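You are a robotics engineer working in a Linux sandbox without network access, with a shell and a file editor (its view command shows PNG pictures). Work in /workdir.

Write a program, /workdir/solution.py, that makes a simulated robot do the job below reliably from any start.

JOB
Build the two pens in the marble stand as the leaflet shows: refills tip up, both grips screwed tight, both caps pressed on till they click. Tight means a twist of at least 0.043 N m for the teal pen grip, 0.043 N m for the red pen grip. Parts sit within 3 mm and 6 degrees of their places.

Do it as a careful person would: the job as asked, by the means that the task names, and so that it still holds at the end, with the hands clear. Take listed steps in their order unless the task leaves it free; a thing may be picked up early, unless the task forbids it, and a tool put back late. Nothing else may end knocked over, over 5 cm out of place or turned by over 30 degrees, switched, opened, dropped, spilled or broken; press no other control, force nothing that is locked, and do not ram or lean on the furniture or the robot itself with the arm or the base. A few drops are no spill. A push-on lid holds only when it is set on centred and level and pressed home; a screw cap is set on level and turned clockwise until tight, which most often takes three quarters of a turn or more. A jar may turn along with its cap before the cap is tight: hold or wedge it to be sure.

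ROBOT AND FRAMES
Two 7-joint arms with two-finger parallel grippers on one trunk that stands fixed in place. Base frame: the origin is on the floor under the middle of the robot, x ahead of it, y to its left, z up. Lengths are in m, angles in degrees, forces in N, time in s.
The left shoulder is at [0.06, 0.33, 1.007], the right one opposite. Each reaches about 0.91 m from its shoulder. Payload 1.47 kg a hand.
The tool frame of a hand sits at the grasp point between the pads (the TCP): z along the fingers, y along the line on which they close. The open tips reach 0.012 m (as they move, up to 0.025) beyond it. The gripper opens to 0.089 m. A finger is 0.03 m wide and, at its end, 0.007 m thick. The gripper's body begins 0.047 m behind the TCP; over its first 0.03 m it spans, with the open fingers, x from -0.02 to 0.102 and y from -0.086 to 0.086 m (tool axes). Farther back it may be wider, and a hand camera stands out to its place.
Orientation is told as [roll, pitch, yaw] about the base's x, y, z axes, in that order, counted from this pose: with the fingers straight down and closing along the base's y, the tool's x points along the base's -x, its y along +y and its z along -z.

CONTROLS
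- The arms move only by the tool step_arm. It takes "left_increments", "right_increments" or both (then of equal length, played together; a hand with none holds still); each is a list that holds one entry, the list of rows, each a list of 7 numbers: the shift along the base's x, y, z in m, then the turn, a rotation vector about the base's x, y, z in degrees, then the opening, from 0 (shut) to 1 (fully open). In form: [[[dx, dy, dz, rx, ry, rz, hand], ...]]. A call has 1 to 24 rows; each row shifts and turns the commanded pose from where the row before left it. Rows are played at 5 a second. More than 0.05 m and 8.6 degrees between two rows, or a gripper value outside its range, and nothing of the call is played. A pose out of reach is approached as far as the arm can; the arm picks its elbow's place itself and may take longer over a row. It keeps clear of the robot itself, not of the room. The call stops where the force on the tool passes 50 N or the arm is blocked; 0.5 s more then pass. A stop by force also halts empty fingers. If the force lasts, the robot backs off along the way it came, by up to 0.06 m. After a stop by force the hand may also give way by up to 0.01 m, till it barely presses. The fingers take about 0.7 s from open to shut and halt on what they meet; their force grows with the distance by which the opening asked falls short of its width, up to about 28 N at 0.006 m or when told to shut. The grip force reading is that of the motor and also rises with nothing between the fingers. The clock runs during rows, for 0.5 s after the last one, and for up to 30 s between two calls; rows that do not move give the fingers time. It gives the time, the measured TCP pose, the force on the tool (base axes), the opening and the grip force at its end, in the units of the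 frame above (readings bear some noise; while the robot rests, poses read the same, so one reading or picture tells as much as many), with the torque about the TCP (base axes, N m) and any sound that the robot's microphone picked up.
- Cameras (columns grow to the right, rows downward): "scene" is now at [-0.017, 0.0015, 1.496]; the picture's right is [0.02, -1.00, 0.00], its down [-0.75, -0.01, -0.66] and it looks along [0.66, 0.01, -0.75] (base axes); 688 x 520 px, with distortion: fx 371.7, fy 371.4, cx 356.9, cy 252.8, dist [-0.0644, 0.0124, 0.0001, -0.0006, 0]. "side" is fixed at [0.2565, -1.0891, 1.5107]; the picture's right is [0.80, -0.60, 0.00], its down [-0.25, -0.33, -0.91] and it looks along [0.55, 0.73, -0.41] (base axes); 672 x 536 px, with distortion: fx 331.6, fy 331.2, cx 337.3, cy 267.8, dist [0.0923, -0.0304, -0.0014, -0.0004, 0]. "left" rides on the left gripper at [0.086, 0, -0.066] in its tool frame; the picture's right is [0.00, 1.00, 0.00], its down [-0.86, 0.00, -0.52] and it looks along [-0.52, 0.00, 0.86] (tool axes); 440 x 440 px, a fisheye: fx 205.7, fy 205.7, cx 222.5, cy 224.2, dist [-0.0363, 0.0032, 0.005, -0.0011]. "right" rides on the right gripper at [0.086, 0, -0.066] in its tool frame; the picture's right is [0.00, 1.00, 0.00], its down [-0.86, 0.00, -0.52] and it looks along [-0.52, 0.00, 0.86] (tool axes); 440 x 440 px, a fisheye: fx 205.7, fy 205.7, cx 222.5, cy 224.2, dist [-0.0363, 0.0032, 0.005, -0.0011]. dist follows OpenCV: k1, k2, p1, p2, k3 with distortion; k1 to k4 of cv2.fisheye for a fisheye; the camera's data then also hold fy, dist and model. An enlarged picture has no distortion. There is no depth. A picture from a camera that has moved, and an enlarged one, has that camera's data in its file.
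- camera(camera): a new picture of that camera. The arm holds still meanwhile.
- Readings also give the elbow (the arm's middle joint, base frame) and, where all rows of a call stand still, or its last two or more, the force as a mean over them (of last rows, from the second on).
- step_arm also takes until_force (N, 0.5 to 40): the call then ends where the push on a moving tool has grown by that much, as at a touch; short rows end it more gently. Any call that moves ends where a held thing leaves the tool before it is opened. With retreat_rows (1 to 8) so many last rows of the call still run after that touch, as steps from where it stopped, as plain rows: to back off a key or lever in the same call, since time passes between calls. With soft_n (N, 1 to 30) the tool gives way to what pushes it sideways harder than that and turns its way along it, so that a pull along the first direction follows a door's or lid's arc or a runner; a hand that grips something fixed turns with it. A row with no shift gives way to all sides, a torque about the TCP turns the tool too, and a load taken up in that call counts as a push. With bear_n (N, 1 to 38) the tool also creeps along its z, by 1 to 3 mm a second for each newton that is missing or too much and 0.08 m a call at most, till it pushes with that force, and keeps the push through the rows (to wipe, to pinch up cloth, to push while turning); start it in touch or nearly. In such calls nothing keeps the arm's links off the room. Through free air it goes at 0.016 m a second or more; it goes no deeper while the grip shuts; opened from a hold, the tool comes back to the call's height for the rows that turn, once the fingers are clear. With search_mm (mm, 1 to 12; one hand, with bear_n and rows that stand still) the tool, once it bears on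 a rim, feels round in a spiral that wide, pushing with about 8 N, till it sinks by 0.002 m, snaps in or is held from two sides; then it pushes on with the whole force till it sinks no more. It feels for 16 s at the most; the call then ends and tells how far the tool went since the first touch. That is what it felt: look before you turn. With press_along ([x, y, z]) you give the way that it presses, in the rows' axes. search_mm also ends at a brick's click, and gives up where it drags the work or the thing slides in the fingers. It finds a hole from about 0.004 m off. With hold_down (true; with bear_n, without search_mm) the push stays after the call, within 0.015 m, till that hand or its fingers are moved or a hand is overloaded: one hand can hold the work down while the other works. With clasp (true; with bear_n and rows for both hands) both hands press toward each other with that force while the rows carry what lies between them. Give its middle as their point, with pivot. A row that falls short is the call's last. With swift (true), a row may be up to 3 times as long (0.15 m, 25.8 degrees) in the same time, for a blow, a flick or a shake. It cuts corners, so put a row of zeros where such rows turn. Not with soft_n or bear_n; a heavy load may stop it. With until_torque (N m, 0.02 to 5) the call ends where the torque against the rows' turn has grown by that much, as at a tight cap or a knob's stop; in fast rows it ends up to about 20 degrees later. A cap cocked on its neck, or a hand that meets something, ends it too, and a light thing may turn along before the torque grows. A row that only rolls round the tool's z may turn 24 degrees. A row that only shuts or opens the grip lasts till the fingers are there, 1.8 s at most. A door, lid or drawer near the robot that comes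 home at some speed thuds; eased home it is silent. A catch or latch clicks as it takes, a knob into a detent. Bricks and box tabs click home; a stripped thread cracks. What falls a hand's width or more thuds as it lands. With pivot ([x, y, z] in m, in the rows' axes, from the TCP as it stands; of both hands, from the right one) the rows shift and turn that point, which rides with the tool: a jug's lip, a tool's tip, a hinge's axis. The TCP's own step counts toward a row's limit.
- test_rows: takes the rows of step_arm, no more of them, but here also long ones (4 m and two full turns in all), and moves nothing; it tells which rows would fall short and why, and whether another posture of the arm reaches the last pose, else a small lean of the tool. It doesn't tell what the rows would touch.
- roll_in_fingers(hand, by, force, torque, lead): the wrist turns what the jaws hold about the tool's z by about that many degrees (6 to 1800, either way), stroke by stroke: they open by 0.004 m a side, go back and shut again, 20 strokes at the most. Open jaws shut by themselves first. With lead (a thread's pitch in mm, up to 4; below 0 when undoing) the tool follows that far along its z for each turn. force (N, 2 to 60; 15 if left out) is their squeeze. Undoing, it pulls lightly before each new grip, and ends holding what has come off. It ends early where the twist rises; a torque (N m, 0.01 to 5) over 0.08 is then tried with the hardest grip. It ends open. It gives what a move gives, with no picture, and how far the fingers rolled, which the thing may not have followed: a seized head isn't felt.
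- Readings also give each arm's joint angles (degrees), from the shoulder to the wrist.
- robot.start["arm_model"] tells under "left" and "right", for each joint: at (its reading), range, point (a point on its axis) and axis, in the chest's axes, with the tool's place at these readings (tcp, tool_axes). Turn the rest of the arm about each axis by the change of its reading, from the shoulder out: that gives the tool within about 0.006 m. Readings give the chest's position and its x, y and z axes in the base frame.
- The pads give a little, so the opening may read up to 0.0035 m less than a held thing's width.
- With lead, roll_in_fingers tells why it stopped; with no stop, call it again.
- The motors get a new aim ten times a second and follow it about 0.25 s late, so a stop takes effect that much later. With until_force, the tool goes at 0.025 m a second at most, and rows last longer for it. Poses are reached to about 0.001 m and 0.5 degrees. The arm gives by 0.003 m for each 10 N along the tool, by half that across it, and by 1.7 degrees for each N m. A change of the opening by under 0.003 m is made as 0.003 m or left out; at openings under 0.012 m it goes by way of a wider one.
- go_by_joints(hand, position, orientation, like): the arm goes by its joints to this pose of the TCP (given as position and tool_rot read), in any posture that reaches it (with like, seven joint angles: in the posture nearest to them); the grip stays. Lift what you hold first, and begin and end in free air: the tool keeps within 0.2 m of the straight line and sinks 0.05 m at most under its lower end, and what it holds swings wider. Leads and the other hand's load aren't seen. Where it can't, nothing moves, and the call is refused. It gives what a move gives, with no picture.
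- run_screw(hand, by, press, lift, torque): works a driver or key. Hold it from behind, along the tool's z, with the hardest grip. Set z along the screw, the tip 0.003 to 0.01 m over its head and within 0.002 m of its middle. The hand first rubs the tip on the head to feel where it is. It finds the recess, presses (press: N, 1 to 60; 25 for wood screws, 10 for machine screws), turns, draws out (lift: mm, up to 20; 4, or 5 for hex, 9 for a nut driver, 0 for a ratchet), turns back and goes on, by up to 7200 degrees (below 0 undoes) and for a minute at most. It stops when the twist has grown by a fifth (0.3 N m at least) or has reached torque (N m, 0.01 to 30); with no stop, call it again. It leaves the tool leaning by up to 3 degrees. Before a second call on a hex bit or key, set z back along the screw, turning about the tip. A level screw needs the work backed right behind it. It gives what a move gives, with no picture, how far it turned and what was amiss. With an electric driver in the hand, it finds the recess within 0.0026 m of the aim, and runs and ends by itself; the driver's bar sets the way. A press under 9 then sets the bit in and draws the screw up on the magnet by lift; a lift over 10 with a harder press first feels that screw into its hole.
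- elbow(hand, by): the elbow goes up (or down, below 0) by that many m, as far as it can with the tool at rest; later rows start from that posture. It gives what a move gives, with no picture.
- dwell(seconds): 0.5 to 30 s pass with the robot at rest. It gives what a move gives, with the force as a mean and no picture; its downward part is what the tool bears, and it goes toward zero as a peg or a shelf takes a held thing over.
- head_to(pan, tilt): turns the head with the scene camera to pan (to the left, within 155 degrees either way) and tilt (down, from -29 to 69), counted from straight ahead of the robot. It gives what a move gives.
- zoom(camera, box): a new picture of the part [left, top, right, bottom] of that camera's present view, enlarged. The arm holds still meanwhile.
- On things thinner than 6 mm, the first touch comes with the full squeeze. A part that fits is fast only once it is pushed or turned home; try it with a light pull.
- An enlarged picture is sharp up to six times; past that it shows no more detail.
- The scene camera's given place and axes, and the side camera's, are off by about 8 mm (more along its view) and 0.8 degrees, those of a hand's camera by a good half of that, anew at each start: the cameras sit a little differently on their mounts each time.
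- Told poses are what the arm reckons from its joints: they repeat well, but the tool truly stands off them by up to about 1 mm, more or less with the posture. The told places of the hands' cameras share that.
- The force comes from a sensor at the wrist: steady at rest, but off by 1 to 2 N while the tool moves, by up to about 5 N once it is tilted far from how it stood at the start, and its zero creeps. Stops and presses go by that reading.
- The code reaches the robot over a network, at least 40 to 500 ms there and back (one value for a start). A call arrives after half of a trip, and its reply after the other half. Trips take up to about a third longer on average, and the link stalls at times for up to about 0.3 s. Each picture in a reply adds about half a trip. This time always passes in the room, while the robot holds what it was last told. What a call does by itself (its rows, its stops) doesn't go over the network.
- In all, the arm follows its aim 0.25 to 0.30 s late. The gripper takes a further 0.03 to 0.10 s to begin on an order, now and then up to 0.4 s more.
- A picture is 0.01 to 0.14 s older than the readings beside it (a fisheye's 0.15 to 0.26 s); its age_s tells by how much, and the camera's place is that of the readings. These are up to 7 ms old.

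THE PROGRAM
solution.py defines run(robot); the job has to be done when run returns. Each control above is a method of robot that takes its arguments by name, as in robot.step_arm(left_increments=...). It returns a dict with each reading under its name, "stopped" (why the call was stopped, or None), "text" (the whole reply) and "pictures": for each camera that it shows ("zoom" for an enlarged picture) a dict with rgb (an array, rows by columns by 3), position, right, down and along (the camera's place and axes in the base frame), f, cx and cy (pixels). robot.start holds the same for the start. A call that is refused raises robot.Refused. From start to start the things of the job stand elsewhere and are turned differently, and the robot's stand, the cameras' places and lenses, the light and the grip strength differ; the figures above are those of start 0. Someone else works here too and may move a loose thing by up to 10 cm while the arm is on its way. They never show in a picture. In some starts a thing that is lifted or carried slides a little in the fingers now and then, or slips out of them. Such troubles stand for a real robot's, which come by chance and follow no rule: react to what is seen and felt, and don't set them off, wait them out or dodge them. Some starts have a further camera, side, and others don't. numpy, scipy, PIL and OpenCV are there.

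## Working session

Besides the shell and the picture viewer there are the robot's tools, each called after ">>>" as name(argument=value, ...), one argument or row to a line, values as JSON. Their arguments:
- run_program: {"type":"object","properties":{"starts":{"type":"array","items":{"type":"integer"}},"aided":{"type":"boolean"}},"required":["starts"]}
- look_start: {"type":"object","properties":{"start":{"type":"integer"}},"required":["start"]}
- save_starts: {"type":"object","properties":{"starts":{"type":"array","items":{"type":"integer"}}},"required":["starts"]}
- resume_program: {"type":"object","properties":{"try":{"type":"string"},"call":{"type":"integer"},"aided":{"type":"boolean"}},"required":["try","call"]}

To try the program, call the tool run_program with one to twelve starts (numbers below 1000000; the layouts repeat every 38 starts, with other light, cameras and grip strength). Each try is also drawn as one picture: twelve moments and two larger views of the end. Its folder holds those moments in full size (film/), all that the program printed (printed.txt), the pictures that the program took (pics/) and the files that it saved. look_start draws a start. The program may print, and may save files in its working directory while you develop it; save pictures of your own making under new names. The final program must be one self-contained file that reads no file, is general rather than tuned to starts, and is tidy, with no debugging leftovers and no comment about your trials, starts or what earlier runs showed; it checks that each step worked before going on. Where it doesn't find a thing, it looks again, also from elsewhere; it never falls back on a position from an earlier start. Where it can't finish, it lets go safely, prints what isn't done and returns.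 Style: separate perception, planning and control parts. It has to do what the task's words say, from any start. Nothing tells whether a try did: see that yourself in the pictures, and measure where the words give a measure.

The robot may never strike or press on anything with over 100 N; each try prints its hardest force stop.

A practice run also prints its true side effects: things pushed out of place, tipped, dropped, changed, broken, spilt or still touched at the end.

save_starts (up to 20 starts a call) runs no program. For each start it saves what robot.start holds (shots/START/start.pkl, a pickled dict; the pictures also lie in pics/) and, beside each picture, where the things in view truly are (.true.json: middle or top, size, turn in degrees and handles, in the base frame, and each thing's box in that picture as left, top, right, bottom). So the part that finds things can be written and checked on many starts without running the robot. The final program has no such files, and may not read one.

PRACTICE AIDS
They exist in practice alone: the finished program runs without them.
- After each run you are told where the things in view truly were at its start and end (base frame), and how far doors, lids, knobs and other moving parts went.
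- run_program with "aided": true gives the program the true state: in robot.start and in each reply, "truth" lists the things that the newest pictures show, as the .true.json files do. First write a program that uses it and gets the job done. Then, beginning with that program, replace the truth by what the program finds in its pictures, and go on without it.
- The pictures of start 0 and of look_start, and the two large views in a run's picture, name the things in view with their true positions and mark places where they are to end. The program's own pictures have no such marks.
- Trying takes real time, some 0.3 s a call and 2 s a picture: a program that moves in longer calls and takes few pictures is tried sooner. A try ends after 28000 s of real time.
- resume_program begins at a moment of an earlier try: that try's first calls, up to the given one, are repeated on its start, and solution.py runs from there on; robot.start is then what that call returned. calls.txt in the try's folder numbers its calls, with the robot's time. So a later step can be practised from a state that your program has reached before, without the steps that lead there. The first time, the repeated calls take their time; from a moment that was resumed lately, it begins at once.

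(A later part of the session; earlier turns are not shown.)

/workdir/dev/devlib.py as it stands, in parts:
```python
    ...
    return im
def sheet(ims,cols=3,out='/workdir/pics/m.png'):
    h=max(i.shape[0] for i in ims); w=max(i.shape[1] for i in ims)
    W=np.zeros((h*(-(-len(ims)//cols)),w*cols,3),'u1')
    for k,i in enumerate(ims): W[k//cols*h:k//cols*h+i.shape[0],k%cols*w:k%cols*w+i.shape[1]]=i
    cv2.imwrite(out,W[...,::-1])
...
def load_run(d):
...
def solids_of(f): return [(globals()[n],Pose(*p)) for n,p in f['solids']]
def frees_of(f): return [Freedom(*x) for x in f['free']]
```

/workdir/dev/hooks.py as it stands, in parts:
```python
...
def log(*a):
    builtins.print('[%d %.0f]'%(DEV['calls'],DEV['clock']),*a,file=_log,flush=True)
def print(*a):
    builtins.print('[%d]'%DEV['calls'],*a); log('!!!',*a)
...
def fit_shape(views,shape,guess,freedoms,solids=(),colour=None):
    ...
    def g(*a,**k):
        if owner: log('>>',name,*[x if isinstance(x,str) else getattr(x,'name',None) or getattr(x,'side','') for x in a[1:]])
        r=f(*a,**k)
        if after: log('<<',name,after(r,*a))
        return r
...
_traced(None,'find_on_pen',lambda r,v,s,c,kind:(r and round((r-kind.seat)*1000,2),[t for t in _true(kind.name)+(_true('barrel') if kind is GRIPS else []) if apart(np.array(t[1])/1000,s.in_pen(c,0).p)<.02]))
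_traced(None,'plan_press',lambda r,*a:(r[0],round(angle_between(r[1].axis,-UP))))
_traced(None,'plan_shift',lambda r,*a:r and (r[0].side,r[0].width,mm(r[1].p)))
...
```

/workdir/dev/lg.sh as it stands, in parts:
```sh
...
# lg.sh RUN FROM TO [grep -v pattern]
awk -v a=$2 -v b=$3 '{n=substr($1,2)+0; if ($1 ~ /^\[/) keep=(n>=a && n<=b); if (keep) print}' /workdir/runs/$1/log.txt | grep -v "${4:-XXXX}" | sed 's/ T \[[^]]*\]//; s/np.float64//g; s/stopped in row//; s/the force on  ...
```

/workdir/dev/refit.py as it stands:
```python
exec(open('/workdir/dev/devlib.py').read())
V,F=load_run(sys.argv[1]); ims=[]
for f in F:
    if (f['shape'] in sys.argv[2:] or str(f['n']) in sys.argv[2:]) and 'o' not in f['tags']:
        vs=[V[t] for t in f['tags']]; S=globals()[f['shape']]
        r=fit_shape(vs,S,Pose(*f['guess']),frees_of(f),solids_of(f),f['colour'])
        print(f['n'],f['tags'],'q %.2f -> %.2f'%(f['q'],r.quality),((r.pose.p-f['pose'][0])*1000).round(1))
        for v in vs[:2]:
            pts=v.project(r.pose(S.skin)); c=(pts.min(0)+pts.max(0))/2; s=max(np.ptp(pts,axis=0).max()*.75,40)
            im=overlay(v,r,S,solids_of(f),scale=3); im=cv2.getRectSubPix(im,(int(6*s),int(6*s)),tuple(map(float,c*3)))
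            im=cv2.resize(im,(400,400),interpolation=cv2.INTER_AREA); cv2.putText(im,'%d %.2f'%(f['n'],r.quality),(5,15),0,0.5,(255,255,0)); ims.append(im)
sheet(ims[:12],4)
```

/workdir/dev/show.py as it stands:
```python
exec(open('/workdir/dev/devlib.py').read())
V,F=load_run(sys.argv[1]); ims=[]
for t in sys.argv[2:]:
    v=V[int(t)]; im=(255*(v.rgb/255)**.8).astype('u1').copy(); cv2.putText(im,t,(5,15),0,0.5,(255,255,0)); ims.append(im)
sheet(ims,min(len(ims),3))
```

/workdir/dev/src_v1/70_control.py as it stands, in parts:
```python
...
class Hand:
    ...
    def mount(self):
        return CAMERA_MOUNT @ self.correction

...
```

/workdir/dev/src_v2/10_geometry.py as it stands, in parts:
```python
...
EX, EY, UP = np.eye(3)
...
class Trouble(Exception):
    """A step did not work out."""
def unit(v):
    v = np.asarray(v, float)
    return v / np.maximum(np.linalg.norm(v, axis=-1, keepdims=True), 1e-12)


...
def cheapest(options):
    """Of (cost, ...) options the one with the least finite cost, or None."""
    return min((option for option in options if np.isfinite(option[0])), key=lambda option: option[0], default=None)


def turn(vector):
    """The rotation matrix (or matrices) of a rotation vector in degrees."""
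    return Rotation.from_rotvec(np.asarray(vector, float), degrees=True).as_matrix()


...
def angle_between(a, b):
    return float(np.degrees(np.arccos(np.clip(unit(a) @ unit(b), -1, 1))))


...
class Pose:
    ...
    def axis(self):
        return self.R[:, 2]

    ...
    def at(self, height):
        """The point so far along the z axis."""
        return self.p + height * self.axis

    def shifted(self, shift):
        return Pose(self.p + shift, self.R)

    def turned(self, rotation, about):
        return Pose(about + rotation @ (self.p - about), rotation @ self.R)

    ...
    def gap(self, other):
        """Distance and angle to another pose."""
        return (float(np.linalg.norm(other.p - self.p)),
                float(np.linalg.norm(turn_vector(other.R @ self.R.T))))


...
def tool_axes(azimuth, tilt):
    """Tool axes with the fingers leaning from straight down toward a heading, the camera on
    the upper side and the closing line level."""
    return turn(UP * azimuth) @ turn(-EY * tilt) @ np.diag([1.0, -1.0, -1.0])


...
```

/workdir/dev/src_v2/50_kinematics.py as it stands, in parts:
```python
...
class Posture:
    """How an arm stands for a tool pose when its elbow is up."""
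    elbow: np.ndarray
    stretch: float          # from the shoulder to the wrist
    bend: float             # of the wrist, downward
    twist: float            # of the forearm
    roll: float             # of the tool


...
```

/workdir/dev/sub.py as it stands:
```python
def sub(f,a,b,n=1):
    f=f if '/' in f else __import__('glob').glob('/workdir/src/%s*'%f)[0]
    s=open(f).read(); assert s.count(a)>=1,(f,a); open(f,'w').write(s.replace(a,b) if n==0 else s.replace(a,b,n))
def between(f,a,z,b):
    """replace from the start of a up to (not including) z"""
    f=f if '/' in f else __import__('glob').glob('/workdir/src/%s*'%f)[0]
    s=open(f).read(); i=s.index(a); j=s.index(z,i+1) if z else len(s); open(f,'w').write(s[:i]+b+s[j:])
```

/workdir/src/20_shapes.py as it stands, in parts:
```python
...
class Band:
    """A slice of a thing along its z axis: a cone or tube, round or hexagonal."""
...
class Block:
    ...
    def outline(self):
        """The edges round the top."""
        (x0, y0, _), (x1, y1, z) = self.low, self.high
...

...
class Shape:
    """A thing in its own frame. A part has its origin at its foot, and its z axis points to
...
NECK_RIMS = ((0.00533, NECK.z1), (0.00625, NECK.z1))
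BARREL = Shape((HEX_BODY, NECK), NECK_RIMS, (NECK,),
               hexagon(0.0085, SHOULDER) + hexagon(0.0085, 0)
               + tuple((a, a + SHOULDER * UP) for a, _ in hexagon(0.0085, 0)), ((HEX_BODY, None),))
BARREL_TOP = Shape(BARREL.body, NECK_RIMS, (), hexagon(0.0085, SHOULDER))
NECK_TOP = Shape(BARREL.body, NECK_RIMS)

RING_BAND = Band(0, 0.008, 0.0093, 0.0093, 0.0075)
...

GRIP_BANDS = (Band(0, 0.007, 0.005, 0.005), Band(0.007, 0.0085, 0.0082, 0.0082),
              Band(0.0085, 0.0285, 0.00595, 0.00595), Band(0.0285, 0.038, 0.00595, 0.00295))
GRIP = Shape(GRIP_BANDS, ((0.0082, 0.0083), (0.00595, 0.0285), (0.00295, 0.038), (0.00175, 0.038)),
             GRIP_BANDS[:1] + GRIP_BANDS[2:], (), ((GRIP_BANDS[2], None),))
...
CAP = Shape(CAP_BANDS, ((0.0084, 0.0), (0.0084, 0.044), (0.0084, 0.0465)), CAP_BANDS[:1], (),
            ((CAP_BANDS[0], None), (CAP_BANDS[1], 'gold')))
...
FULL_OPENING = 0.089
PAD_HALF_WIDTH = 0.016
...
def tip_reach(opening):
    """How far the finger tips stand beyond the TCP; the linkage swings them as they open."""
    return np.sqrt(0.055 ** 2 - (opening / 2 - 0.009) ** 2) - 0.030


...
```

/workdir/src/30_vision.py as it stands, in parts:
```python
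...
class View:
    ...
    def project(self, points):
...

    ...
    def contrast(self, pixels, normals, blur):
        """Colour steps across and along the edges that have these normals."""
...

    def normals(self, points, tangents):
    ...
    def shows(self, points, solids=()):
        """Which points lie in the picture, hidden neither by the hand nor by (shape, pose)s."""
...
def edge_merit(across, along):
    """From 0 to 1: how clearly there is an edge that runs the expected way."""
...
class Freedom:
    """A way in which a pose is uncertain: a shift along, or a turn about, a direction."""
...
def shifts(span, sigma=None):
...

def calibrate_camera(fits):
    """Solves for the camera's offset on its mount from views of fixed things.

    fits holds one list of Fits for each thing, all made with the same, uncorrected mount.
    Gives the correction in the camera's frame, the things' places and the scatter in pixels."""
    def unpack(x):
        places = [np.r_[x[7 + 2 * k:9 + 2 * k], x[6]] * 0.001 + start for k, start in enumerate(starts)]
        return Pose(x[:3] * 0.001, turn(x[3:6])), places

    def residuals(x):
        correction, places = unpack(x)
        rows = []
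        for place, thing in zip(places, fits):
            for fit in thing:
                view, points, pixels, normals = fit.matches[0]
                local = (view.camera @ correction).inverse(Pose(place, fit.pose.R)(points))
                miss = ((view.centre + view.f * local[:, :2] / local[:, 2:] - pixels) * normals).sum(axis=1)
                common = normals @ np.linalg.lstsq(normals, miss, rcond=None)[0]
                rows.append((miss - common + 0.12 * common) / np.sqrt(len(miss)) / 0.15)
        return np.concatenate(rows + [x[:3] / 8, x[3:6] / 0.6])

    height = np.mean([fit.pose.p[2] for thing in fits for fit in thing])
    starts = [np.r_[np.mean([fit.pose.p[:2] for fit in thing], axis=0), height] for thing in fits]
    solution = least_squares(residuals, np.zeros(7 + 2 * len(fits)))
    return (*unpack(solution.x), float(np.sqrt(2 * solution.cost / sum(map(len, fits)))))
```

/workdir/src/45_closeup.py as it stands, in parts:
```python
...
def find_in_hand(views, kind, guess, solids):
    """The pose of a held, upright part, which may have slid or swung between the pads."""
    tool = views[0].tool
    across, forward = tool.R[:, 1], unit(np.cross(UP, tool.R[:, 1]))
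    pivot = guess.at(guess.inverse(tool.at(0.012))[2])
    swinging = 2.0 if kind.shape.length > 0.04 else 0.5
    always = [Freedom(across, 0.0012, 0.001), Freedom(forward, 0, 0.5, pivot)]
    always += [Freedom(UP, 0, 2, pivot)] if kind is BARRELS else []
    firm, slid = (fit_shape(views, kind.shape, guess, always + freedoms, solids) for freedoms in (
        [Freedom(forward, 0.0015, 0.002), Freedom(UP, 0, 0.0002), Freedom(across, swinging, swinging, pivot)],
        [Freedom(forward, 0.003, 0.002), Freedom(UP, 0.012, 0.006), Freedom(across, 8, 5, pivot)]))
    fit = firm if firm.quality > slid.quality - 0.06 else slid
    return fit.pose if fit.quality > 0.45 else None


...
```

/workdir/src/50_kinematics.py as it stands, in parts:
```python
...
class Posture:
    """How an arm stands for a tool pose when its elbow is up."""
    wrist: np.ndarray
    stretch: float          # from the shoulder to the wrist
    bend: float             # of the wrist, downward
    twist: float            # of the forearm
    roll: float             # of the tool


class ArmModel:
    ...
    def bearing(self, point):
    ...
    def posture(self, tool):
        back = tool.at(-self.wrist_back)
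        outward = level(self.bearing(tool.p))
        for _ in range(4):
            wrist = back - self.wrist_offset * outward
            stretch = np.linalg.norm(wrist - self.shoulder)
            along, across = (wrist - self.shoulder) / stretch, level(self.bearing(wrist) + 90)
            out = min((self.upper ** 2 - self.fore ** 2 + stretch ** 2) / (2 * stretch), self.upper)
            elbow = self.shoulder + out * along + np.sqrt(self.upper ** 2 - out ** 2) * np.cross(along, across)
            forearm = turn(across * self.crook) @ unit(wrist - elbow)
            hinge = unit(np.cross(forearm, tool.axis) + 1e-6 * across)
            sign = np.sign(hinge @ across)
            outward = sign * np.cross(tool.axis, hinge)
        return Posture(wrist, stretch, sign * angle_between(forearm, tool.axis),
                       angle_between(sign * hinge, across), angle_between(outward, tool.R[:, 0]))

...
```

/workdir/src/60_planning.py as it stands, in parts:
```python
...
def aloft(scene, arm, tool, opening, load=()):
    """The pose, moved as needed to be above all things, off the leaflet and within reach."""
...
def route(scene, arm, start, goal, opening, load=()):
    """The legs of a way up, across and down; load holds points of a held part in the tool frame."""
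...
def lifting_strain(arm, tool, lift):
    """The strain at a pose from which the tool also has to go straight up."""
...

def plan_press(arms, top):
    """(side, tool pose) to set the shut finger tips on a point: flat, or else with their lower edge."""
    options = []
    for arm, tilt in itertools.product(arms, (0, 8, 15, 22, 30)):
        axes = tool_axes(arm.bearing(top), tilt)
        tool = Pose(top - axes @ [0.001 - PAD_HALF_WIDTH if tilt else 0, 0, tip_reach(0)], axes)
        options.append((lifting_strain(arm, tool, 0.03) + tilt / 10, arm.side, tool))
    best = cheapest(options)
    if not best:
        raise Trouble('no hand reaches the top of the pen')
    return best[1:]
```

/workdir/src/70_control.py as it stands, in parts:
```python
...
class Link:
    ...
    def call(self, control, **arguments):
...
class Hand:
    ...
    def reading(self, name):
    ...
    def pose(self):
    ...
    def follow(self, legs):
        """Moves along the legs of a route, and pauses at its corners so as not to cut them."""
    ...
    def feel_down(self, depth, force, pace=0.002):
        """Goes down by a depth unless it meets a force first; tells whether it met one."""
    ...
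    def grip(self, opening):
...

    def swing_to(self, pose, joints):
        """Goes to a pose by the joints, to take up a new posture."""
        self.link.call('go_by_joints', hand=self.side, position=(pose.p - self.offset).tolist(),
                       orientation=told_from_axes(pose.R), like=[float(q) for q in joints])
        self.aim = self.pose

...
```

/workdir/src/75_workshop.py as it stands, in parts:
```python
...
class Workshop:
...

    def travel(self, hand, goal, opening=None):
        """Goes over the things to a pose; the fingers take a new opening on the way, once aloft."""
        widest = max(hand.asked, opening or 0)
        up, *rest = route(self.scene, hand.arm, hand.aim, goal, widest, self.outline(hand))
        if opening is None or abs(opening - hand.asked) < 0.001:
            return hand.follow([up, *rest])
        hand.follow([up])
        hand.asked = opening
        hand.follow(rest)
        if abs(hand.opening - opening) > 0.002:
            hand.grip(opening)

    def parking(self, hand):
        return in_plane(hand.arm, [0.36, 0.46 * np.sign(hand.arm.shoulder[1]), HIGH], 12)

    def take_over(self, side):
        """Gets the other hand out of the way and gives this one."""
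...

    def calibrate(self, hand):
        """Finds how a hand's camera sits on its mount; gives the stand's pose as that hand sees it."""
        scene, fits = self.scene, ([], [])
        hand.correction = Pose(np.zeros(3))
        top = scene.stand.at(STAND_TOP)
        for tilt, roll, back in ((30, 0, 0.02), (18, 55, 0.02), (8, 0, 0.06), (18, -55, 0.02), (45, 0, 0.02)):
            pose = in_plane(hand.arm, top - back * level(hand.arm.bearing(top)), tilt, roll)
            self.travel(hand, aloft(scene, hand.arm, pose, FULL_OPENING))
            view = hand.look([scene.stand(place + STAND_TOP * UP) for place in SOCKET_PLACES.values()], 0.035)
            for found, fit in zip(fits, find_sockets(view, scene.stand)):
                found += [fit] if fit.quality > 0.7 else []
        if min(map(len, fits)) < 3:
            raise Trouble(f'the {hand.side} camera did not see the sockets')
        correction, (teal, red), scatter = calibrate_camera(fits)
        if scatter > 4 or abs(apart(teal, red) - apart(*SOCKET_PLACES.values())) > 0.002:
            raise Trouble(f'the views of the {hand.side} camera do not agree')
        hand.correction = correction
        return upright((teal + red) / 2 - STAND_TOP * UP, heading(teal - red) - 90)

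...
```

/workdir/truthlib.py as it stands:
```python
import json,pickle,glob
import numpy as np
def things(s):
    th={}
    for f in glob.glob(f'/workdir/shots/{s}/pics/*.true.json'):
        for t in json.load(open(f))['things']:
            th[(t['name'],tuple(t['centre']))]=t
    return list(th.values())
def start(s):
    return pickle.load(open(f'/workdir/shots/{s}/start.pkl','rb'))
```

```bash
cd /workdir; cat > dev/radial.py <<'E'
exec(open('/workdir/dev/devlib.py').read())
import matplotlib; matplotlib.use('Agg'); import matplotlib.pyplot as plt
name=sys.argv[1]; S=globals()[name]; hs=[float(x)/1000 for x in sys.argv[2:]]
fig,ax=plt.subplots(len(hs),1,figsize=(12,3*len(hs)),squeeze=False)
rs=np.arange(0.001,0.0105,0.00005)
for run in sorted(glob.glob('/workdir/runs/026_*'))[:8]:
    V,F=load_run(run)
    for f in F:
        if f['shape']!=name or 'o' in f['tags'] or f['q']<0.6 or len(f['tags'])>1: continue
        v=V[f['tags'][0]]; pose=Pose(*f['pose'])
        d=np.linalg.norm(v.camera.p-pose.p); 
        if d>0.16 or any(x[1]>0.01 for x in f['free'] if x[3] is None): continue
        ang=angle_between(v.camera.p-pose.p,pose.axis)
        for k,h in enumerate(hs):
            a=np.radians(np.arange(0,360,4)); out=np.c_[np.cos(a),np.sin(a),0*a]; tan=np.c_[-np.sin(a),np.cos(a),0*a]
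            prof=[]
            r0=min((c for c in S.circles),key=lambda c:abs(c[1]-h))[0]
            seen=v.shows(pose(out*r0+h*UP),[(S,pose)])
            if seen.sum()<8: continue
            for r in rs:
                p=pose(out[seen]*r+h*UP); n=v.normals(p,tan[seen]@pose.R.T)
                prof.append(edge_merit(*v.contrast(v.project(p),n,0.8)).mean())
            ax[k,0].plot(rs*1000,prof,color=plt.cm.jet(ang/70),lw=.6); ax[k,0].set_title('z=%g'%(h*1000)); ax[k,0].set_xticks(np.arange(1,10.5,.5)); ax[k,0].grid(True)
plt.tight_layout(); plt.savefig('/workdir/pics/m.png',dpi=80)
E
python3 -c "import matplotlib" && python3 dev/radial.py GRIP 8.3 28.5 38
```

```text
Traceback (most recent call last):
  File "<string>", line 1, in <module>
    import matplotlib
ModuleNotFoundError: No module named 'matplotlib'
```

View /workdir/pics/m.png

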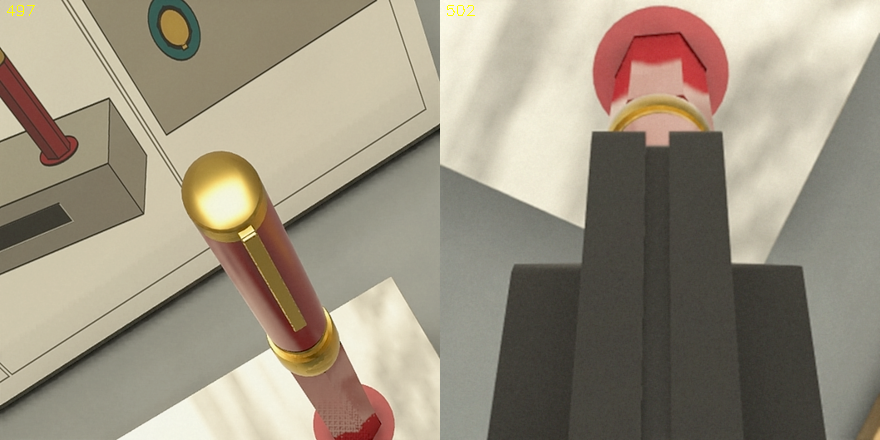

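```bash
cd /workdir; cat > dev/radial.py <<'E'
exec(open('/workdir/dev/devlib.py').read())
name=sys.argv[1]; S=globals()[name]; hs=[float(x)/1000 for x in sys.argv[2:]]
rs=np.arange(0.001,0.0105,0.00005); P={h:[] for h in hs}
for run in sorted(glob.glob('/workdir/runs/026_*')):
    V,F=load_run(run)
    for f in F:
        if f['shape']!=name or 'o' in f['tags'] or f['q']<0.6 or len(f['tags'])>1: continue
        v=V[f['tags'][0]]; pose=Pose(*f['pose'])
        d=np.linalg.norm(v.camera.p-pose.p); 
        if d>0.16 or any(x[1]>0.01 for x in f['free'] if x[3] is None) or pose.axis[2]<.9: continue
        ang=angle_between(v.camera.p-pose.p,pose.axis)
        for k,h in enumerate(hs):
            a=np.radians(np.arange(0,360,4)); out=np.c_[np.cos(a),np.sin(a),0*a]; tan=np.c_[-np.sin(a),np.cos(a),0*a]
            prof=[]
            r0=min((c for c in S.circles),key=lambda c:abs(c[1]-h))[0]
            seen=v.shows(pose(out*r0+h*UP),[(S,pose)])
            if seen.sum()<8: continue
            for r in rs:
                p=pose(out[seen]*r+h*UP); n=v.normals(p,tan[seen]@pose.R.T)
                prof.append(edge_merit(*v.contrast(v.project(p),n,0.8)).mean())
            P[h].append((ang,prof))
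for h in hs:
    for lo,hi in((0,15),(15,30),(30,70)):
        L=[p for a,p in P[h] if lo<=a<hi]
        if L:
            m=np.mean(L,0); pk=[i for i in range(1,len(m)-1) if m[i]>=m[i-1] and m[i]>m[i+1] and m[i]>.25]
            print('z',h*1000,'angle',lo,hi,'n',len(L),[(round(rs[i]*1000,2),round(float(m[i]),2)) for i in pk])
E
python3 dev/radial.py GRIP 8.3 28.5 38 | sed 's/np.float64//g'; python3 dev/radial.py RING 8 | sed 's/np.float64//g'; python3 dev/refit.py 026_start76 GRIP >/dev/null; python3 dev/show.py 026_start76 $(grep -B1 'find_on_pen.*grip' runs/026_start76/log.txt | grep 'GRIP' | sed 's/.*\[\([0-9]*\)\]$/\1/' | head -3)
```

```text
z 8.3 angle 0 15 n 2 [((5.65), 0.75), ((7.5), 0.8), ((8.15), 0.77)]
z 8.3 angle 15 30 n 21 [((3.95), 0.3), ((4.5), 0.31), ((5.55), 0.37), ((6.0), 0.36), ((7.95), 0.65), ((8.1), 0.65)]
z 28.5 angle 0 15 n 2 [((5.95), 0.53)]
z 28.5 angle 15 30 n 21 [((6.1), 0.31)]
z 38.0 angle 0 15 n 2 [((1.8), 0.72), ((2.85), 0.57)]
z 38.0 angle 15 30 n 21 [((1.8), 0.51), ((2.85), 0.6)]
z 8.0 angle 15 30 n 31 [((7.55), 0.64), ((9.25), 0.57)]
z 8.0 angle 30 70 n 12 [((7.55), 0.67), ((9.2), 0.72)]
```

View /workdir/pics/m.png

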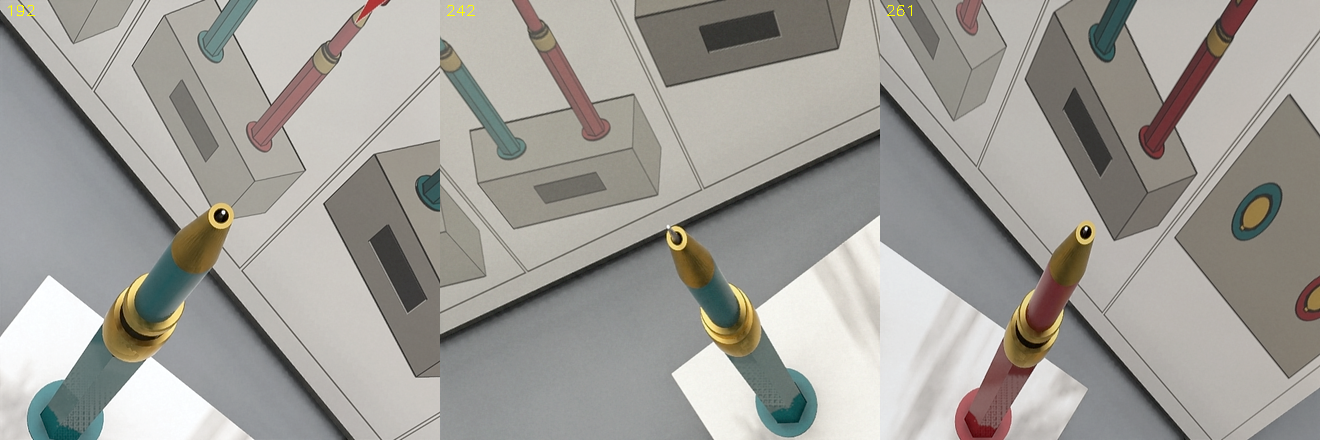

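```bash
cd /workdir; cp -r src dev/src_v3; cat dev/sub.py; cat > dev/e1.py <<'E'
exec(open('/workdir/dev/sub.py').read())
sub('20',"NECK_TOP = Shape(BARREL.body, NECK_RIMS)\n","")
sub('20',"""GRIP = Shape(GRIP_BANDS, ((0.0082, 0.0083), (0.00595, 0.0285), (0.00295, 0.038), (0.00175, 0.038)),""",
"""GRIP = Shape(GRIP_BANDS, ((0.0082, 0.0079), (0.00755, 0.0085), (0.006, 0.0285), (0.0029, 0.038), (0.0018, 0.038)),""")
sub('20',"Band(0.007, 0.0085, 0.0082, 0.0082)","Band(0.007, 0.0085, 0.0083, 0.0076)")
E
python3 dev/e1.py; cat > dev/t_inhand.py <<'E'
exec(open('/workdir/dev/devlib.py').read())
from multiprocessing import Pool
def work(run):
    V,F=load_run(run); out=[]
    for a,b in zip(F[:-1],F[1:]):
        if a['shape']==b['shape'] and a['tags']==b['tags'] and len(b['free'])>=5 and any(abs(x[1]-.012)<1e-9 for x in b['free']):
            vs=[V[t] for t in a['tags']]; S=globals()[a['shape']]; g=Pose(*a['guess'])
            row=[]
            for dz in (0,0.004,0.009):
                gg=g.shifted(dz*UP)
                fr=lambda f:[replace(x,pivot=None if x.pivot is None else x.pivot+dz*UP) for x in frees_of(f)]
                firm=fit_shape(vs,S,gg,fr(a),solids_of(a)); slid=fit_shape(vs,S,gg,fr(b),solids_of(b))
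                row.append((firm.quality,slid.quality,(slid.pose.p-g.p)[2]*1000,angle_between(slid.pose.axis,g.axis)))
            out.append((a['shape'],run[-8:],a['tags'][0],row))
    return out
R=sum(Pool(8).map(work,sorted(glob.glob('/workdir/runs/026_*'))),[])
pickle.dump(R,open('/tmp/inh.pkl','wb'))
for name in('BARREL','RING','REFILL','GRIP','CAP'):
    A=np.array([r[3] for r in R if r[0]==name])
    print(name,len(A))
    for k,dz in enumerate((0,4,9)):
        pc=lambda x:np.round(np.percentile(x,[0,10,50,90,100]),2)
        print('  slide',dz,'firm q',pc(A[:,k,0]),'gain',pc(A[:,k,1]-A[:,k,0]),'dz err',pc(A[:,k,2]),'tilt',pc(A[:,k,3]))
E
nproc; OMP_NUM_THREADS=1 python3 dev/t_inhand.py
```

```text
def sub(f,a,b,n=1):
    f=f if '/' in f else __import__('glob').glob('/workdir/src/%s*'%f)[0]
    s=open(f).read(); assert s.count(a)>=1,(f,a); open(f,'w').write(s.replace(a,b) if n==0 else s.replace(a,b,n))
def between(f,a,z,b):
    """replace from the start of a up to (not including) z"""
    f=f if '/' in f else __import__('glob').glob('/workdir/src/%s*'%f)[0]
    s=open(f).read(); i=s.index(a); j=s.index(z,i+1) if z else len(s); open(f,'w').write(s[:i]+b+s[j:])
2
BARREL 24
  slide 0 firm q [0.53 0.82 0.88 0.94 0.96] gain [-0.42 -0.    0.    0.05  0.35] dz err [-10.91  -1.04   0.05   0.78   1.95] tilt [0.22 0.27 0.42 0.69 7.26]
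  slide 4 firm q [0.44 0.56 0.7  0.78 0.8 ] gain [0.12 0.13 0.18 0.35 0.45] dz err [-10.91  -0.72   0.21   0.78   1.94] tilt [0.22 0.28 0.42 0.65 0.73]
  slide 9 firm q [0.39 0.43 0.5  0.56 0.59] gain [0.11 0.32 0.38 0.44 0.46] dz err [-1.06 -0.51  0.21  0.79  1.94] tilt [0.23 0.28 0.42 0.73 7.46]
RING 24
  slide 0 firm q [0.8  0.82 0.92 0.96 0.97] gain [-0.07 -0.01  0.02  0.1   0.15] dz err [-1.87 -1.6  -0.68  0.14  0.71] tilt [0.06 0.09 0.23 0.48 1.08]
  slide 4 firm q [0.21 0.32 0.46 0.53 0.56] gain [0.25 0.34 0.48 0.64 0.72] dz err [-1.84 -1.57 -0.63  0.15  0.78] tilt [0.06 0.08 0.26 0.71 1.71]
  slide 9 firm q [0.2  0.21 0.24 0.38 0.43] gain [0.41 0.49 0.71 0.74 0.78] dz err [-1.79 -1.57 -0.63  0.17  0.83] tilt [0.04 0.1  0.25 0.74 1.58]
REFILL 24
  slide 0 firm q [0.6  0.7  0.8  0.87 0.9 ] gain [-0.12 -0.08  0.    0.04  0.07] dz err [-8.72 -3.3   1.07  5.16  6.43] tilt [0.14 0.26 0.58 0.98 1.16]
  slide 4 firm q [0.67 0.72 0.79 0.85 0.91] gain [-0.57 -0.1   0.    0.05  0.1 ] dz err [-7.86 -3.24  1.47  6.92  8.33] tilt [0.14 0.37 0.65 1.22 4.  ]
  slide 9 firm q [0.65 0.69 0.73 0.81 0.83] gain [-0.31 -0.06  0.07  0.1   0.12] dz err [-3.56 -0.98  1.71  8.   18.86] tilt [0.2  0.28 0.53 1.33 1.86]
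GRIP 23
  slide 0 firm q [0.67 0.75 0.89 0.94 0.96] gain [-0.07 -0.01  0.03  0.08  0.21] dz err [-1.14 -0.83  0.02  0.88  1.36] tilt [0.28 0.51 0.76 1.13 1.73]
  slide 4 firm q [0.32 0.36 0.52 0.79 0.85] gain [0.07 0.09 0.36 0.54 0.58] dz err [-1.14 -0.62  0.16  1.1   1.36] tilt [0.22 0.49 0.7  1.08 1.66]
  slide 9 firm q [0.16 0.17 0.2  0.43 0.55] gain [0.34 0.49 0.7  0.75 0.75] dz err [-0.88 -0.71  0.01  1.1   1.4 ] tilt [0.22 0.44 0.68 1.08 1.66]
CAP 21
  slide 0 firm q [0.73 0.75 0.83 0.9  0.93] gain [-0.26 -0.14 -0.    0.03  0.09] dz err [-3.77 -2.01 -0.13  0.9   1.53] tilt [0.22 0.33 0.51 2.18 3.18]
  slide 4 firm q [0.43 0.46 0.57 0.59 0.67] gain [0.02 0.1  0.28 0.34 0.43] dz err [-2.33 -2.   -0.17  0.59  1.43] tilt [0.3  0.33 0.52 2.18 3.21]
  slide 9 firm q [0.23 0.26 0.33 0.41 0.44] gain [0.21 0.37 0.51 0.61 0.65] dz err [-1.76 -1.47 -0.13  1.33  2.17] tilt [0.3  0.33 0.53 1.32 3.16]
```

```bash
cd /workdir; cat > dev/e1.py <<'E'
exec(open('/workdir/dev/sub.py').read())
# in-hand decision
sub('45',"""    fit = firm if firm.quality > slid.quality - 0.06 else slid
""","""    moved = max(np.array(slid.pose.gap(firm.pose)) / [0.0025, 2]) > 1
    fit = slid if firm.quality < 0.45 or moved and slid.quality > firm.quality + 0.09 else firm
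""")
# calibration with a felt height
sub('30','''def calibrate_camera(fits):
    """Solves for the camera's offset on its mount from views of fixed things.

    fits holds one list of Fits for each thing, all made with the same, uncorrected mount.
''','''def calibrate_camera(fits, felt=None):
    """Solves for the camera's offset on its mount from views of fixed things at one height.

    fits holds one list of Fits for each thing, all made with the same, uncorrected mount;
    felt is the things' height, if a touch has told it.
''')
sub('30',"""        return np.concatenate(rows + [x[:3] / 8, x[3:6] / 0.6])

    height = np.mean(""","""        return np.concatenate(rows + [x[:3] / 8, x[3:6] / 0.6, x[6:7] / (0.1 if felt else 100)])

    height = felt or np.mean(""")
sub('75',"""        correction, (teal, red), scatter = calibrate_camera(fits)
""","""        middle = np.mean(calibrate_camera(fits)[1], axis=0)
        correction, (teal, red), scatter = calibrate_camera(fits, self.feel_height(hand, middle - 0.02 * scene.stand.R[:, 0]))
""")
sub('75','''    def calibrate(self, hand):''','''    def feel_height(self, hand, point):
        """The height at which the shut finger tips meet a level surface near a point."""
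        _, tool = plan_touch([hand.arm], point)
        self.travel(hand, tool.shifted(0.012 * UP), 0.0)
        if not hand.feel_down(0.02, 2, pace=0.001):
            raise Trouble(f'the {hand.side} hand did not feel the stand')
        height = point[2] + hand.pose.p[2] - tool.p[2]
        self.travel(hand, aloft(self.scene, hand.arm, tool, FULL_OPENING), FULL_OPENING)
        return height

    def calibrate(self, hand):''')
between('60','def plan_press(',None,'''def plan_touch(arms, point):
    """(side, tool pose) to set the shut finger tips on a point: flat, or else with their lower edge."""
    options = []
    for arm, tilt in itertools.product(arms, (0, 8, 15, 22, 30, 37, 45)):
        axes = tool_axes(arm.bearing(point), tilt)
        tool = Pose(point - axes @ [0.001 - PAD_HALF_WIDTH if tilt else 0, 0, tip_reach(0)], axes)
        options.append((lifting_strain(arm, tool, 0.03) + tilt / 10, arm.side, tool))
    best = cheapest(options)
    if not best:
        raise Trouble('the place is out of reach')
    return best[1:]
''')
# elbow
sub('50',"""    wrist: np.ndarray
""","""    elbow: np.ndarray
    wrist: np.ndarray
""")
sub('50',"return Posture(wrist, stretch,","return Posture(elbow, wrist, stretch,")
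sub('70','''    def swing_to(self''','''    def raise_elbow(self):
        """Brings the elbow back up, as it wanders with the moves; not while a roll holds it aside."""
        posture, elbow = self.arm.posture(self.pose), self.reading('elbow')
        if posture.roll < 45 and np.linalg.norm(posture.elbow - elbow) > 0.07:
            with contextlib.suppress(Trouble):
                self.link.call('elbow', hand=self.side, by=float(posture.elbow[2] - elbow[2] + 0.01))

    def swing_to(self''')
between('75','    def travel(self','    def parking(','''    def travel(self, hand, goal, opening=None):
        """Goes over the things to a pose; the fingers take a new opening on the way, once aloft."""
        opening = hand.asked if opening is None else opening
        up, across, down = route(self.scene, hand.arm, hand.aim, goal, max(hand.asked, opening), self.outline(hand))
        if abs(opening - hand.asked) < 0.001:
            hand.follow([up, across])
        else:
            hand.follow([up])
            hand.asked = opening
            hand.follow([across])
            if abs(hand.opening - opening) > 0.002:
                hand.grip(opening)
        hand.raise_elbow()
        hand.follow([down])

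''')
sub('../dev/hooks.py'.replace('../','/workdir/'),"'plan_press'","'plan_touch'")
E
python3 dev/e1.py; cat dev/p1.py; cat dev/build.sh
```

```text
exec(open('/workdir/dev/devlib.py').read())
sys.path.insert(0,'/workdir')
from truthlib import *
import time
STANDS={0:(.67,.035),1:(.67,.035),4:(.77,-.065),6:(.77,-.015),13:(.67,.035),23:(.72,-.015),29:(.77,-.015)}
def truth_scene(T,s=None):
    sc=Scene(); g=lambda n:[t for t in T if n in t['name']]
    S=g('marble'); sc.stand=upright([*(S[0]['centre'][:2] if S else STANDS[s]),.74])
    for t in g('barrel rack'): sc.rack=upright([*t['centre'][:2],.74],t['yaw']+90)
    for t in g('peg board'): sc.board=upright([*t['centre'][:2],.74],t['yaw']+90)
    L=[t for t in g('leaflet') if abs(t['centre'][1]-sc.stand.p[1])<.15]
    for t in L: sc.leaflet=upright([*t['centre'][:2],.74],wrap(t['yaw']+90,180))@upright([-.0965,0,0])
    if not L: sc.leaflet=sc.stand@upright([.08,.02,0])
    if sc.rack:
        for k,cols in((BARRELS,('red','teal')),(REFILLS,(None,None)),(GRIPS,('teal','red'))):
            for c,y in zip(cols,RACK_COLUMNS): sc.loose.append(Part(k,c,sc.rack@upright([k.slot[0],y,k.slot[1]])))
    for t in g('brass ring'): sc.loose.append(Part(RINGS,None,upright(np.array(t['centre'])-UP*.004)))
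    for t in g('pen cap'):
        c=np.array(t['centre'],float); tl=np.radians(t['tilt']); ax=level(t['yaw']-90)*np.sin(tl)+UP*np.cos(tl)
        if t['tilt']==90: c[2]=.7485 if c[2]<.755 else .7605
        sc.loose.append(Part(CAPS,t['name'].split()[0],lying(c-ax*.024,ax)))
    return sc
if __name__=='__main__':
  for s in map(int,sys.argv[1:]) if sys.argv[1:] else range(38):
    sc=truth_scene(things(s),s); st=start(s); arms=[ArmModel(st,x) for x in SIDES]; A=dict(zip(SIDES,arms))
    o='%2d'%s; t0=time.time()
    for k in KINDS:
        o+=' |'
        for c in COLOURS:
            sup=sc.supply(k,c)
            if not sup: o+=' ---'; sc.pens[c].append(Part(k,c,sc.in_pen(c,k.seat))); continue
            pk=plan_pick(sc,arms,sup,c)
            if pk:
                tilt=angle_between(pk.held.axis,-UP); o+=' %s%d'%(pk.side[0],round(tilt))
                cost=A[pk.side].strain(pk.tool)+plan_placing(sc,A[pk.side],pk.part,pk.held,c)[0]
                if cost>3: o+='(%.0f)'%cost
            else:
                sh=plan_shift(sc,arms,sup,c); o+=' NONE' if not sh else ' shift(%s w%d gap%.1f to %s)'%(sh[0].side[0],sh[0].width*1000,sh[0].gap*1000,(sh[1].p[:2]*1000).round())
            part=pk.part if pk else sup[0]
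            sc.loose.remove(part); part.pose=sc.in_pen(c,k.seat); sc.pens[c].append(part)
            if k in(GRIPS,CAPS):
                try: w=plan_sweep(sc,arms,part,c); o+='[%s%d:%d]'%(w.side[0],w.tilt,w.high-w.low)
                except Trouble: o+='[NONE]'
    print(o,'%.0fs'%(time.time()-t0),flush=True)
#!/bin/bash
# build.sh final | build.sh dev [extra files]
cd /workdir
if [ "$1" = final ]; then cat src/*.py > solution.py; else shift; cat src/*.py dev/hooks.py "$@" > solution.py; fi
python3 -m py_compile solution.py
```

```bash
cd /workdir; cat > dev/t_onpen.py <<'E'
import re,sys,glob,numpy as np
rows={}
for f in sorted(glob.glob('/workdir/runs/%s*/log.txt'%sys.argv[1])):
    L=open(f).read().split('\n')
    for i,l in enumerate(L):
        if '<< find_on_pen' in l:
            r,t=eval(l.split('find_on_pen ')[1])
            m=re.search(r'fit\d+ (\w+) q([\d.]+)',L[i-1]); m0=re.search(r'fit\d+ (\w+) q([\d.]+)',L[i-2])
            if not t: print(f[-20:],l[:100]); continue
            k=t[0][0].split()[-1]; z=t[0][1][2]-{'barrel':796,'ring':840,'refill':816,'grip':856,'cap':870}[k]
            rows.setdefault((k,z),[]).append((r,float(m.group(2)),float(m0.group(2)) if m0 else 1))
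for k,v in sorted(rows.items()):
    ok=[x[0] for x in v if x[0] is not None]
    print(k,len(v),'none',len(v)-len(ok),'height',np.round(np.percentile(ok,[0,10,50,90,100]),1) if ok else '','q',np.round(np.percentile([x[1] for x in v],[0,10,50]),2),'q pen',np.round(np.percentile([x[2] for x in v],[0,10,50]),2))
E
python3 dev/t_onpen.py 026
```

```text
('barrel', 0.0) 24 none 0 height [-0.5 -0.4 -0.1  0.4  0.6] q [0.83 0.86 0.88] q pen [0.92 0.94 0.97]
('cap', 0.0) 19 none 0 height [-1.3 -1.   0.5  0.9  1.1] q [0.6  0.73 0.81] q pen [0.57 0.72 0.82]
('cap', 2.0) 26 none 0 height [-1.   0.7  1.7  2.2  2.6] q [0.51 0.6  0.76] q pen [0.56 0.7  0.8 ]
('grip', 0.0) 21 none 0 height [-0.7 -0.5  0.   0.7  0.9] q [0.75 0.79 0.86] q pen [0.74 0.82 0.85]
('grip', 3.0) 21 none 0 height [1.6 2.5 2.9 3.5 3.9] q [0.74 0.78 0.81] q pen [0.73 0.77 0.82]
('grip', 7.0) 30 none 0 height [6.  6.5 7.  7.3 7.3] q [0.61 0.68 0.79] q pen [0.59 0.64 0.68]
('refill', 0.0) 25 none 0 height [-3.2 -1.9 -0.6  0.3  0.8] q [0.63 0.67 0.78] q pen [0.85 0.86 0.92]
('ring', 0.0) 24 none 0 height [-1.  -0.7 -0.1  0.3  0.3] q [0.82 0.95 0.98] q pen [0.63 0.89 0.97]
```

```bash
cd /workdir; cat > dev/t_lean.py <<'E'
exec(open('/workdir/dev/devlib.py').read())
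for run in sorted(glob.glob('/workdir/runs/026_*')):
    V,F=load_run(run)
    for f in F:
        if f['shape']!='CAP' or 'o' in f['tags'] or len(f['free'])!=4 or len(f['tags'])>1 or abs(f['pose'][1][2,2])>.8 or f['q']<.5 or abs(f['free'][3][1]-6)>1e-6: continue
        v=V[f['tags'][0]]; pose=Pose(*f['pose']); mid=pose.at(.024); ray=unit(mid-v.camera.p); across=unit(np.cross(UP,pose.axis))
        T=min((t for t in v.truth if 'pen cap' in t['name']),key=lambda t:np.linalg.norm(np.array(t['centre'])-mid))
        out=''
        for dz,ds in((0,0),(0.004,-15),(-0.003,12)):
            g=pose.turned(turn(across*ds),mid).shifted(ray*dz); m=g.at(.024)
            r=fit_shape([v],CAP,g,shifts(0.001,0.003)+[Freedom(ray,0.006,0.006),Freedom(UP,0,5,m),Freedom(across,20,15,m)],solids_of(f),f['colour'])
            out+=' | q%.2f dz %4.1f slope %5.1f'%(r.quality,(r.pose.at(.024)[2]-T['centre'][2])*1000,np.degrees(np.arcsin(r.pose.axis[2]))-(90-T['tilt']))
        print(run[-8:],f['tags'],'d%.2f'%np.linalg.norm(mid-v.camera.p),'q%.2f'%f['q'],T['tilt'],out)
E
python3 dev/t_lean.py
```

```text
start106 [329] d0.27 q0.83 90  | q0.79 dz  3.1 slope   1.7 | q0.80 dz  3.3 slope   1.8 | q0.79 dz  3.1 slope   1.7
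start106 [331] d0.14 q0.84 90  | q0.94 dz  1.2 slope   0.9 | q0.93 dz  1.2 slope   0.9 | q0.94 dz  1.2 slope   0.9
start106 [383] d0.26 q0.85 90  | q0.83 dz  2.7 slope   1.4 | q0.83 dz  2.8 slope   1.5 | q0.83 dz  2.8 slope   1.5
start106 [385] d0.14 q0.91 90  | q0.92 dz  1.0 slope   0.6 | q0.92 dz  1.0 slope   0.6 | q0.92 dz  1.0 slope   0.6
start107 [356] d0.27 q0.73 90  | q0.74 dz  1.7 slope   1.9 | q0.73 dz  2.2 slope   2.6 | q0.66 dz  1.5 slope  -0.6
start107 [358] d0.14 q0.81 90  | q0.81 dz  0.9 slope   0.2 | q0.82 dz  1.0 slope   0.3 | q0.82 dz  1.0 slope   0.2
start107 [369] d0.26 q0.79 90  | q0.78 dz  0.5 slope   0.2 | q0.77 dz  0.8 slope   0.4 | q0.78 dz -0.3 slope  -0.2
start107 [371] d0.14 q0.86 90  | q0.91 dz  1.7 slope   0.6 | q0.91 dz  1.7 slope   0.6 | q0.91 dz  1.7 slope   0.6
start107 [431] d0.26 q0.78 75  | q0.84 dz  2.6 slope   0.3 | q0.84 dz  3.0 slope   0.5 | q0.85 dz  2.7 slope   0.4
start107 [433] d0.13 q0.67 75  | q0.93 dz  1.8 slope   0.0 | q0.93 dz  1.8 slope   0.0 | q0.93 dz  1.8 slope   0.0
start107 [455] d0.25 q0.84 90  | q0.81 dz  0.8 slope  -0.2 | q0.81 dz  1.0 slope  -0.0 | q0.81 dz  0.9 slope  -0.2
start107 [457] d0.12 q0.86 90  | q0.91 dz  1.9 slope   0.6 | q0.91 dz  1.9 slope   0.6 | q0.91 dz  1.9 slope   0.6
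start111 [351] d0.27 q0.73 90  | q0.79 dz  0.6 slope   0.4 | q0.75 dz  0.8 slope   2.8 | q0.79 dz  0.7 slope   0.3
start111 [353] d0.15 q0.81 90  | q0.84 dz  0.5 slope   0.5 | q0.83 dz  0.5 slope   0.5 | q0.83 dz  0.5 slope   0.5
start111 [369] d0.26 q0.78 90  | q0.79 dz  1.2 slope   0.6 | q0.79 dz  1.4 slope   0.7 | q0.78 dz  0.8 slope   0.3
start111 [371] d0.13 q0.77 90  | q0.86 dz  2.0 slope   1.2 | q0.86 dz  2.0 slope   1.2 | q0.86 dz  1.9 slope   1.2
start111 [415] d0.26 q0.74 90  | q0.78 dz  0.6 slope   0.7 | q0.79 dz  0.9 slope   1.0 | q0.76 dz  0.3 slope   0.5
start111 [417] d0.13 q0.80 90  | q0.86 dz  2.1 slope   1.3 | q0.87 dz  2.1 slope   1.3 | q0.85 dz  2.1 slope   1.3
start111 [447] d0.26 q0.75 90  | q0.77 dz  0.9 slope   0.5 | q0.77 dz  1.1 slope   0.7 | q0.76 dz  0.6 slope   0.4
start111 [449] d0.13 q0.76 90  | q0.89 dz  2.2 slope   1.3 | q0.89 dz  2.2 slope   1.3 | q0.89 dz  2.2 slope   1.3
start111 [478] d0.26 q0.75 90  | q0.77 dz  0.6 slope   0.7 | q0.81 dz  1.0 slope   1.3 | q0.78 dz  0.3 slope   0.6
start111 [480] d0.13 q0.72 90  | q0.88 dz  2.1 slope   1.3 | q0.88 dz  2.1 slope   1.3 | q0.89 dz  2.1 slope   1.3
start111 [573] d0.26 q0.77 90  | q0.82 dz  2.5 slope   1.0 | q0.81 dz  2.8 slope   1.1 | q0.81 dz  2.7 slope   1.1
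start111 [575] d0.14 q0.77 90  | q0.86 dz  2.0 slope   0.7 | q0.88 dz  2.1 slope   0.8 | q0.88 dz  2.1 slope   0.7
start113 [328] d0.23 q0.61 90  | q0.66 dz  1.1 slope   0.5 | q0.66 dz  1.0 slope   0.4 | q0.72 dz  2.4 slope   1.3
start113 [330] d0.10 q0.71 90  | q0.73 dz -0.1 slope  -0.4 | q0.73 dz -0.1 slope  -0.4 | q0.73 dz -0.1 slope  -0.4
start113 [378] d0.27 q0.73 90  | q0.74 dz  1.8 slope   1.0 | q0.74 dz  2.1 slope   1.1 | q0.78 dz -6.2 slope  -3.3
start113 [380] d0.15 q0.82 90  | q0.87 dz  1.4 slope   0.5 | q0.87 dz  1.4 slope   0.5 | q0.88 dz  1.3 slope   0.4
start113 [439] d0.25 q0.75 90  | q0.77 dz  0.9 slope   0.4 | q0.75 dz  1.2 slope   0.5 | q0.69 dz -0.3 slope  -2.3
start113 [441] d0.13 q0.78 90  | q0.91 dz  1.9 slope   0.3 | q0.91 dz  1.9 slope   0.3 | q0.91 dz  1.9 slope   0.3
_start76 [312] d0.26 q0.76 90  | q0.79 dz  1.6 slope   0.8 | q0.78 dz  1.7 slope   0.8 | q0.78 dz  1.2 slope   0.5
_start76 [314] d0.13 q0.90 90  | q0.92 dz  1.0 slope   0.6 | q0.92 dz  1.0 slope   0.6 | q0.92 dz  1.0 slope   0.6
_start76 [369] d0.27 q0.81 90  | q0.83 dz  2.1 slope   0.8 | q0.83 dz  2.3 slope   0.9 | q0.83 dz  1.9 slope   0.7
_start76 [371] d0.14 q0.79 90  | q0.87 dz  1.6 slope   0.8 | q0.86 dz  1.6 slope   0.7 | q0.86 dz  1.6 slope   0.8
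_start80 [389] d0.26 q0.78 90  | q0.84 dz  3.4 slope   1.3 | q0.84 dz  3.6 slope   1.4 | q0.84 dz  3.7 slope   1.4
_start80 [391] d0.13 q0.87 90  | q0.90 dz  1.8 slope   0.6 | q0.90 dz  1.8 slope   0.6 | q0.90 dz  1.8 slope   0.6
_start80 [446] d0.28 q0.77 90  | q0.77 dz  1.8 slope   0.8 | q0.77 dz  2.2 slope   1.0 | q0.79 dz  2.0 slope   0.8
_start80 [448] d0.15 q0.83 90  | q0.88 dz  2.1 slope   0.8 | q0.86 dz  1.8 slope   0.6 | q0.88 dz  2.1 slope   0.8
_start82 [395] d0.26 q0.69 90  | q0.80 dz  2.9 slope   0.3 | q0.80 dz  3.1 slope   0.4 | q0.76 dz -0.1 slope  -1.3
_start82 [397] d0.14 q0.56 90  | q0.87 dz  3.4 slope   0.5 | q0.86 dz  3.4 slope   0.6 | q0.87 dz  3.4 slope   0.5
_start82 [461] d0.25 q0.59 90  | q0.72 dz  1.1 slope  -0.5 | q0.71 dz  1.8 slope  -0.1 | q0.67 dz  1.8 slope  -0.1
_start82 [463] d0.14 q0.54 90  | q0.75 dz  1.8 slope  -0.4 | q0.75 dz  1.7 slope  -0.4 | q0.57 dz -2.3 slope  -5.6
_start86 [320] d0.25 q0.77 90  | q0.76 dz  0.0 slope  -0.6 | q0.76 dz -0.0 slope  -0.7 | q0.79 dz  0.1 slope  -0.2
_start86 [322] d0.13 q0.79 90  | q0.90 dz  1.7 slope   0.4 | q0.90 dz  1.7 slope   0.4 | q0.90 dz  1.7 slope   0.4
_start86 [378] d0.26 q0.85 73  | q0.85 dz  1.8 slope  -0.4 | q0.84 dz  1.9 slope  -0.4 | q0.85 dz  1.9 slope  -0.3
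_start86 [380] d0.14 q0.77 73  | q0.88 dz  2.7 slope   0.0 | q0.87 dz  2.7 slope   0.0 | q0.88 dz  2.7 slope   0.0
_start91 [397] d0.27 q0.73 90  | q0.83 dz  5.2 slope   0.9 | q0.84 dz  5.4 slope   1.0 | q0.84 dz  4.4 slope   0.4
_start91 [399] d0.15 q0.72 90  | q0.81 dz  1.6 slope   1.1 | q0.81 dz  1.6 slope   1.1 | q0.81 dz  1.6 slope   1.1
_start91 [460] d0.27 q0.79 90  | q0.80 dz  1.0 slope  -0.1 | q0.80 dz  0.5 slope  -0.4 | q0.80 dz  0.7 slope  -0.3
_start91 [462] d0.14 q0.79 90  | q0.90 dz  2.9 slope   1.0 | q0.90 dz  2.9 slope   1.0 | q0.90 dz  2.9 slope   1.0
_start99 [361] d0.27 q0.78 90  | q0.77 dz  2.3 slope   0.9 | q0.78 dz  2.7 slope   1.1 | q0.79 dz  3.0 slope   1.2
_start99 [363] d0.15 q0.89 90  | q0.92 dz  1.2 slope   0.7 | q0.93 dz  1.2 slope   0.7 | q0.92 dz  1.2 slope   0.7
_start99 [424] d0.27 q0.79 90  | q0.80 dz -0.1 slope  -0.6 | q0.79 dz -0.5 slope  -0.7 | q0.79 dz -0.4 slope  -0.7
_start99 [426] d0.14 q0.75 90  | q0.86 dz  2.1 slope   1.0 | q0.86 dz  2.1 slope   1.0 | q0.86 dz  2.1 slope   1.0
```

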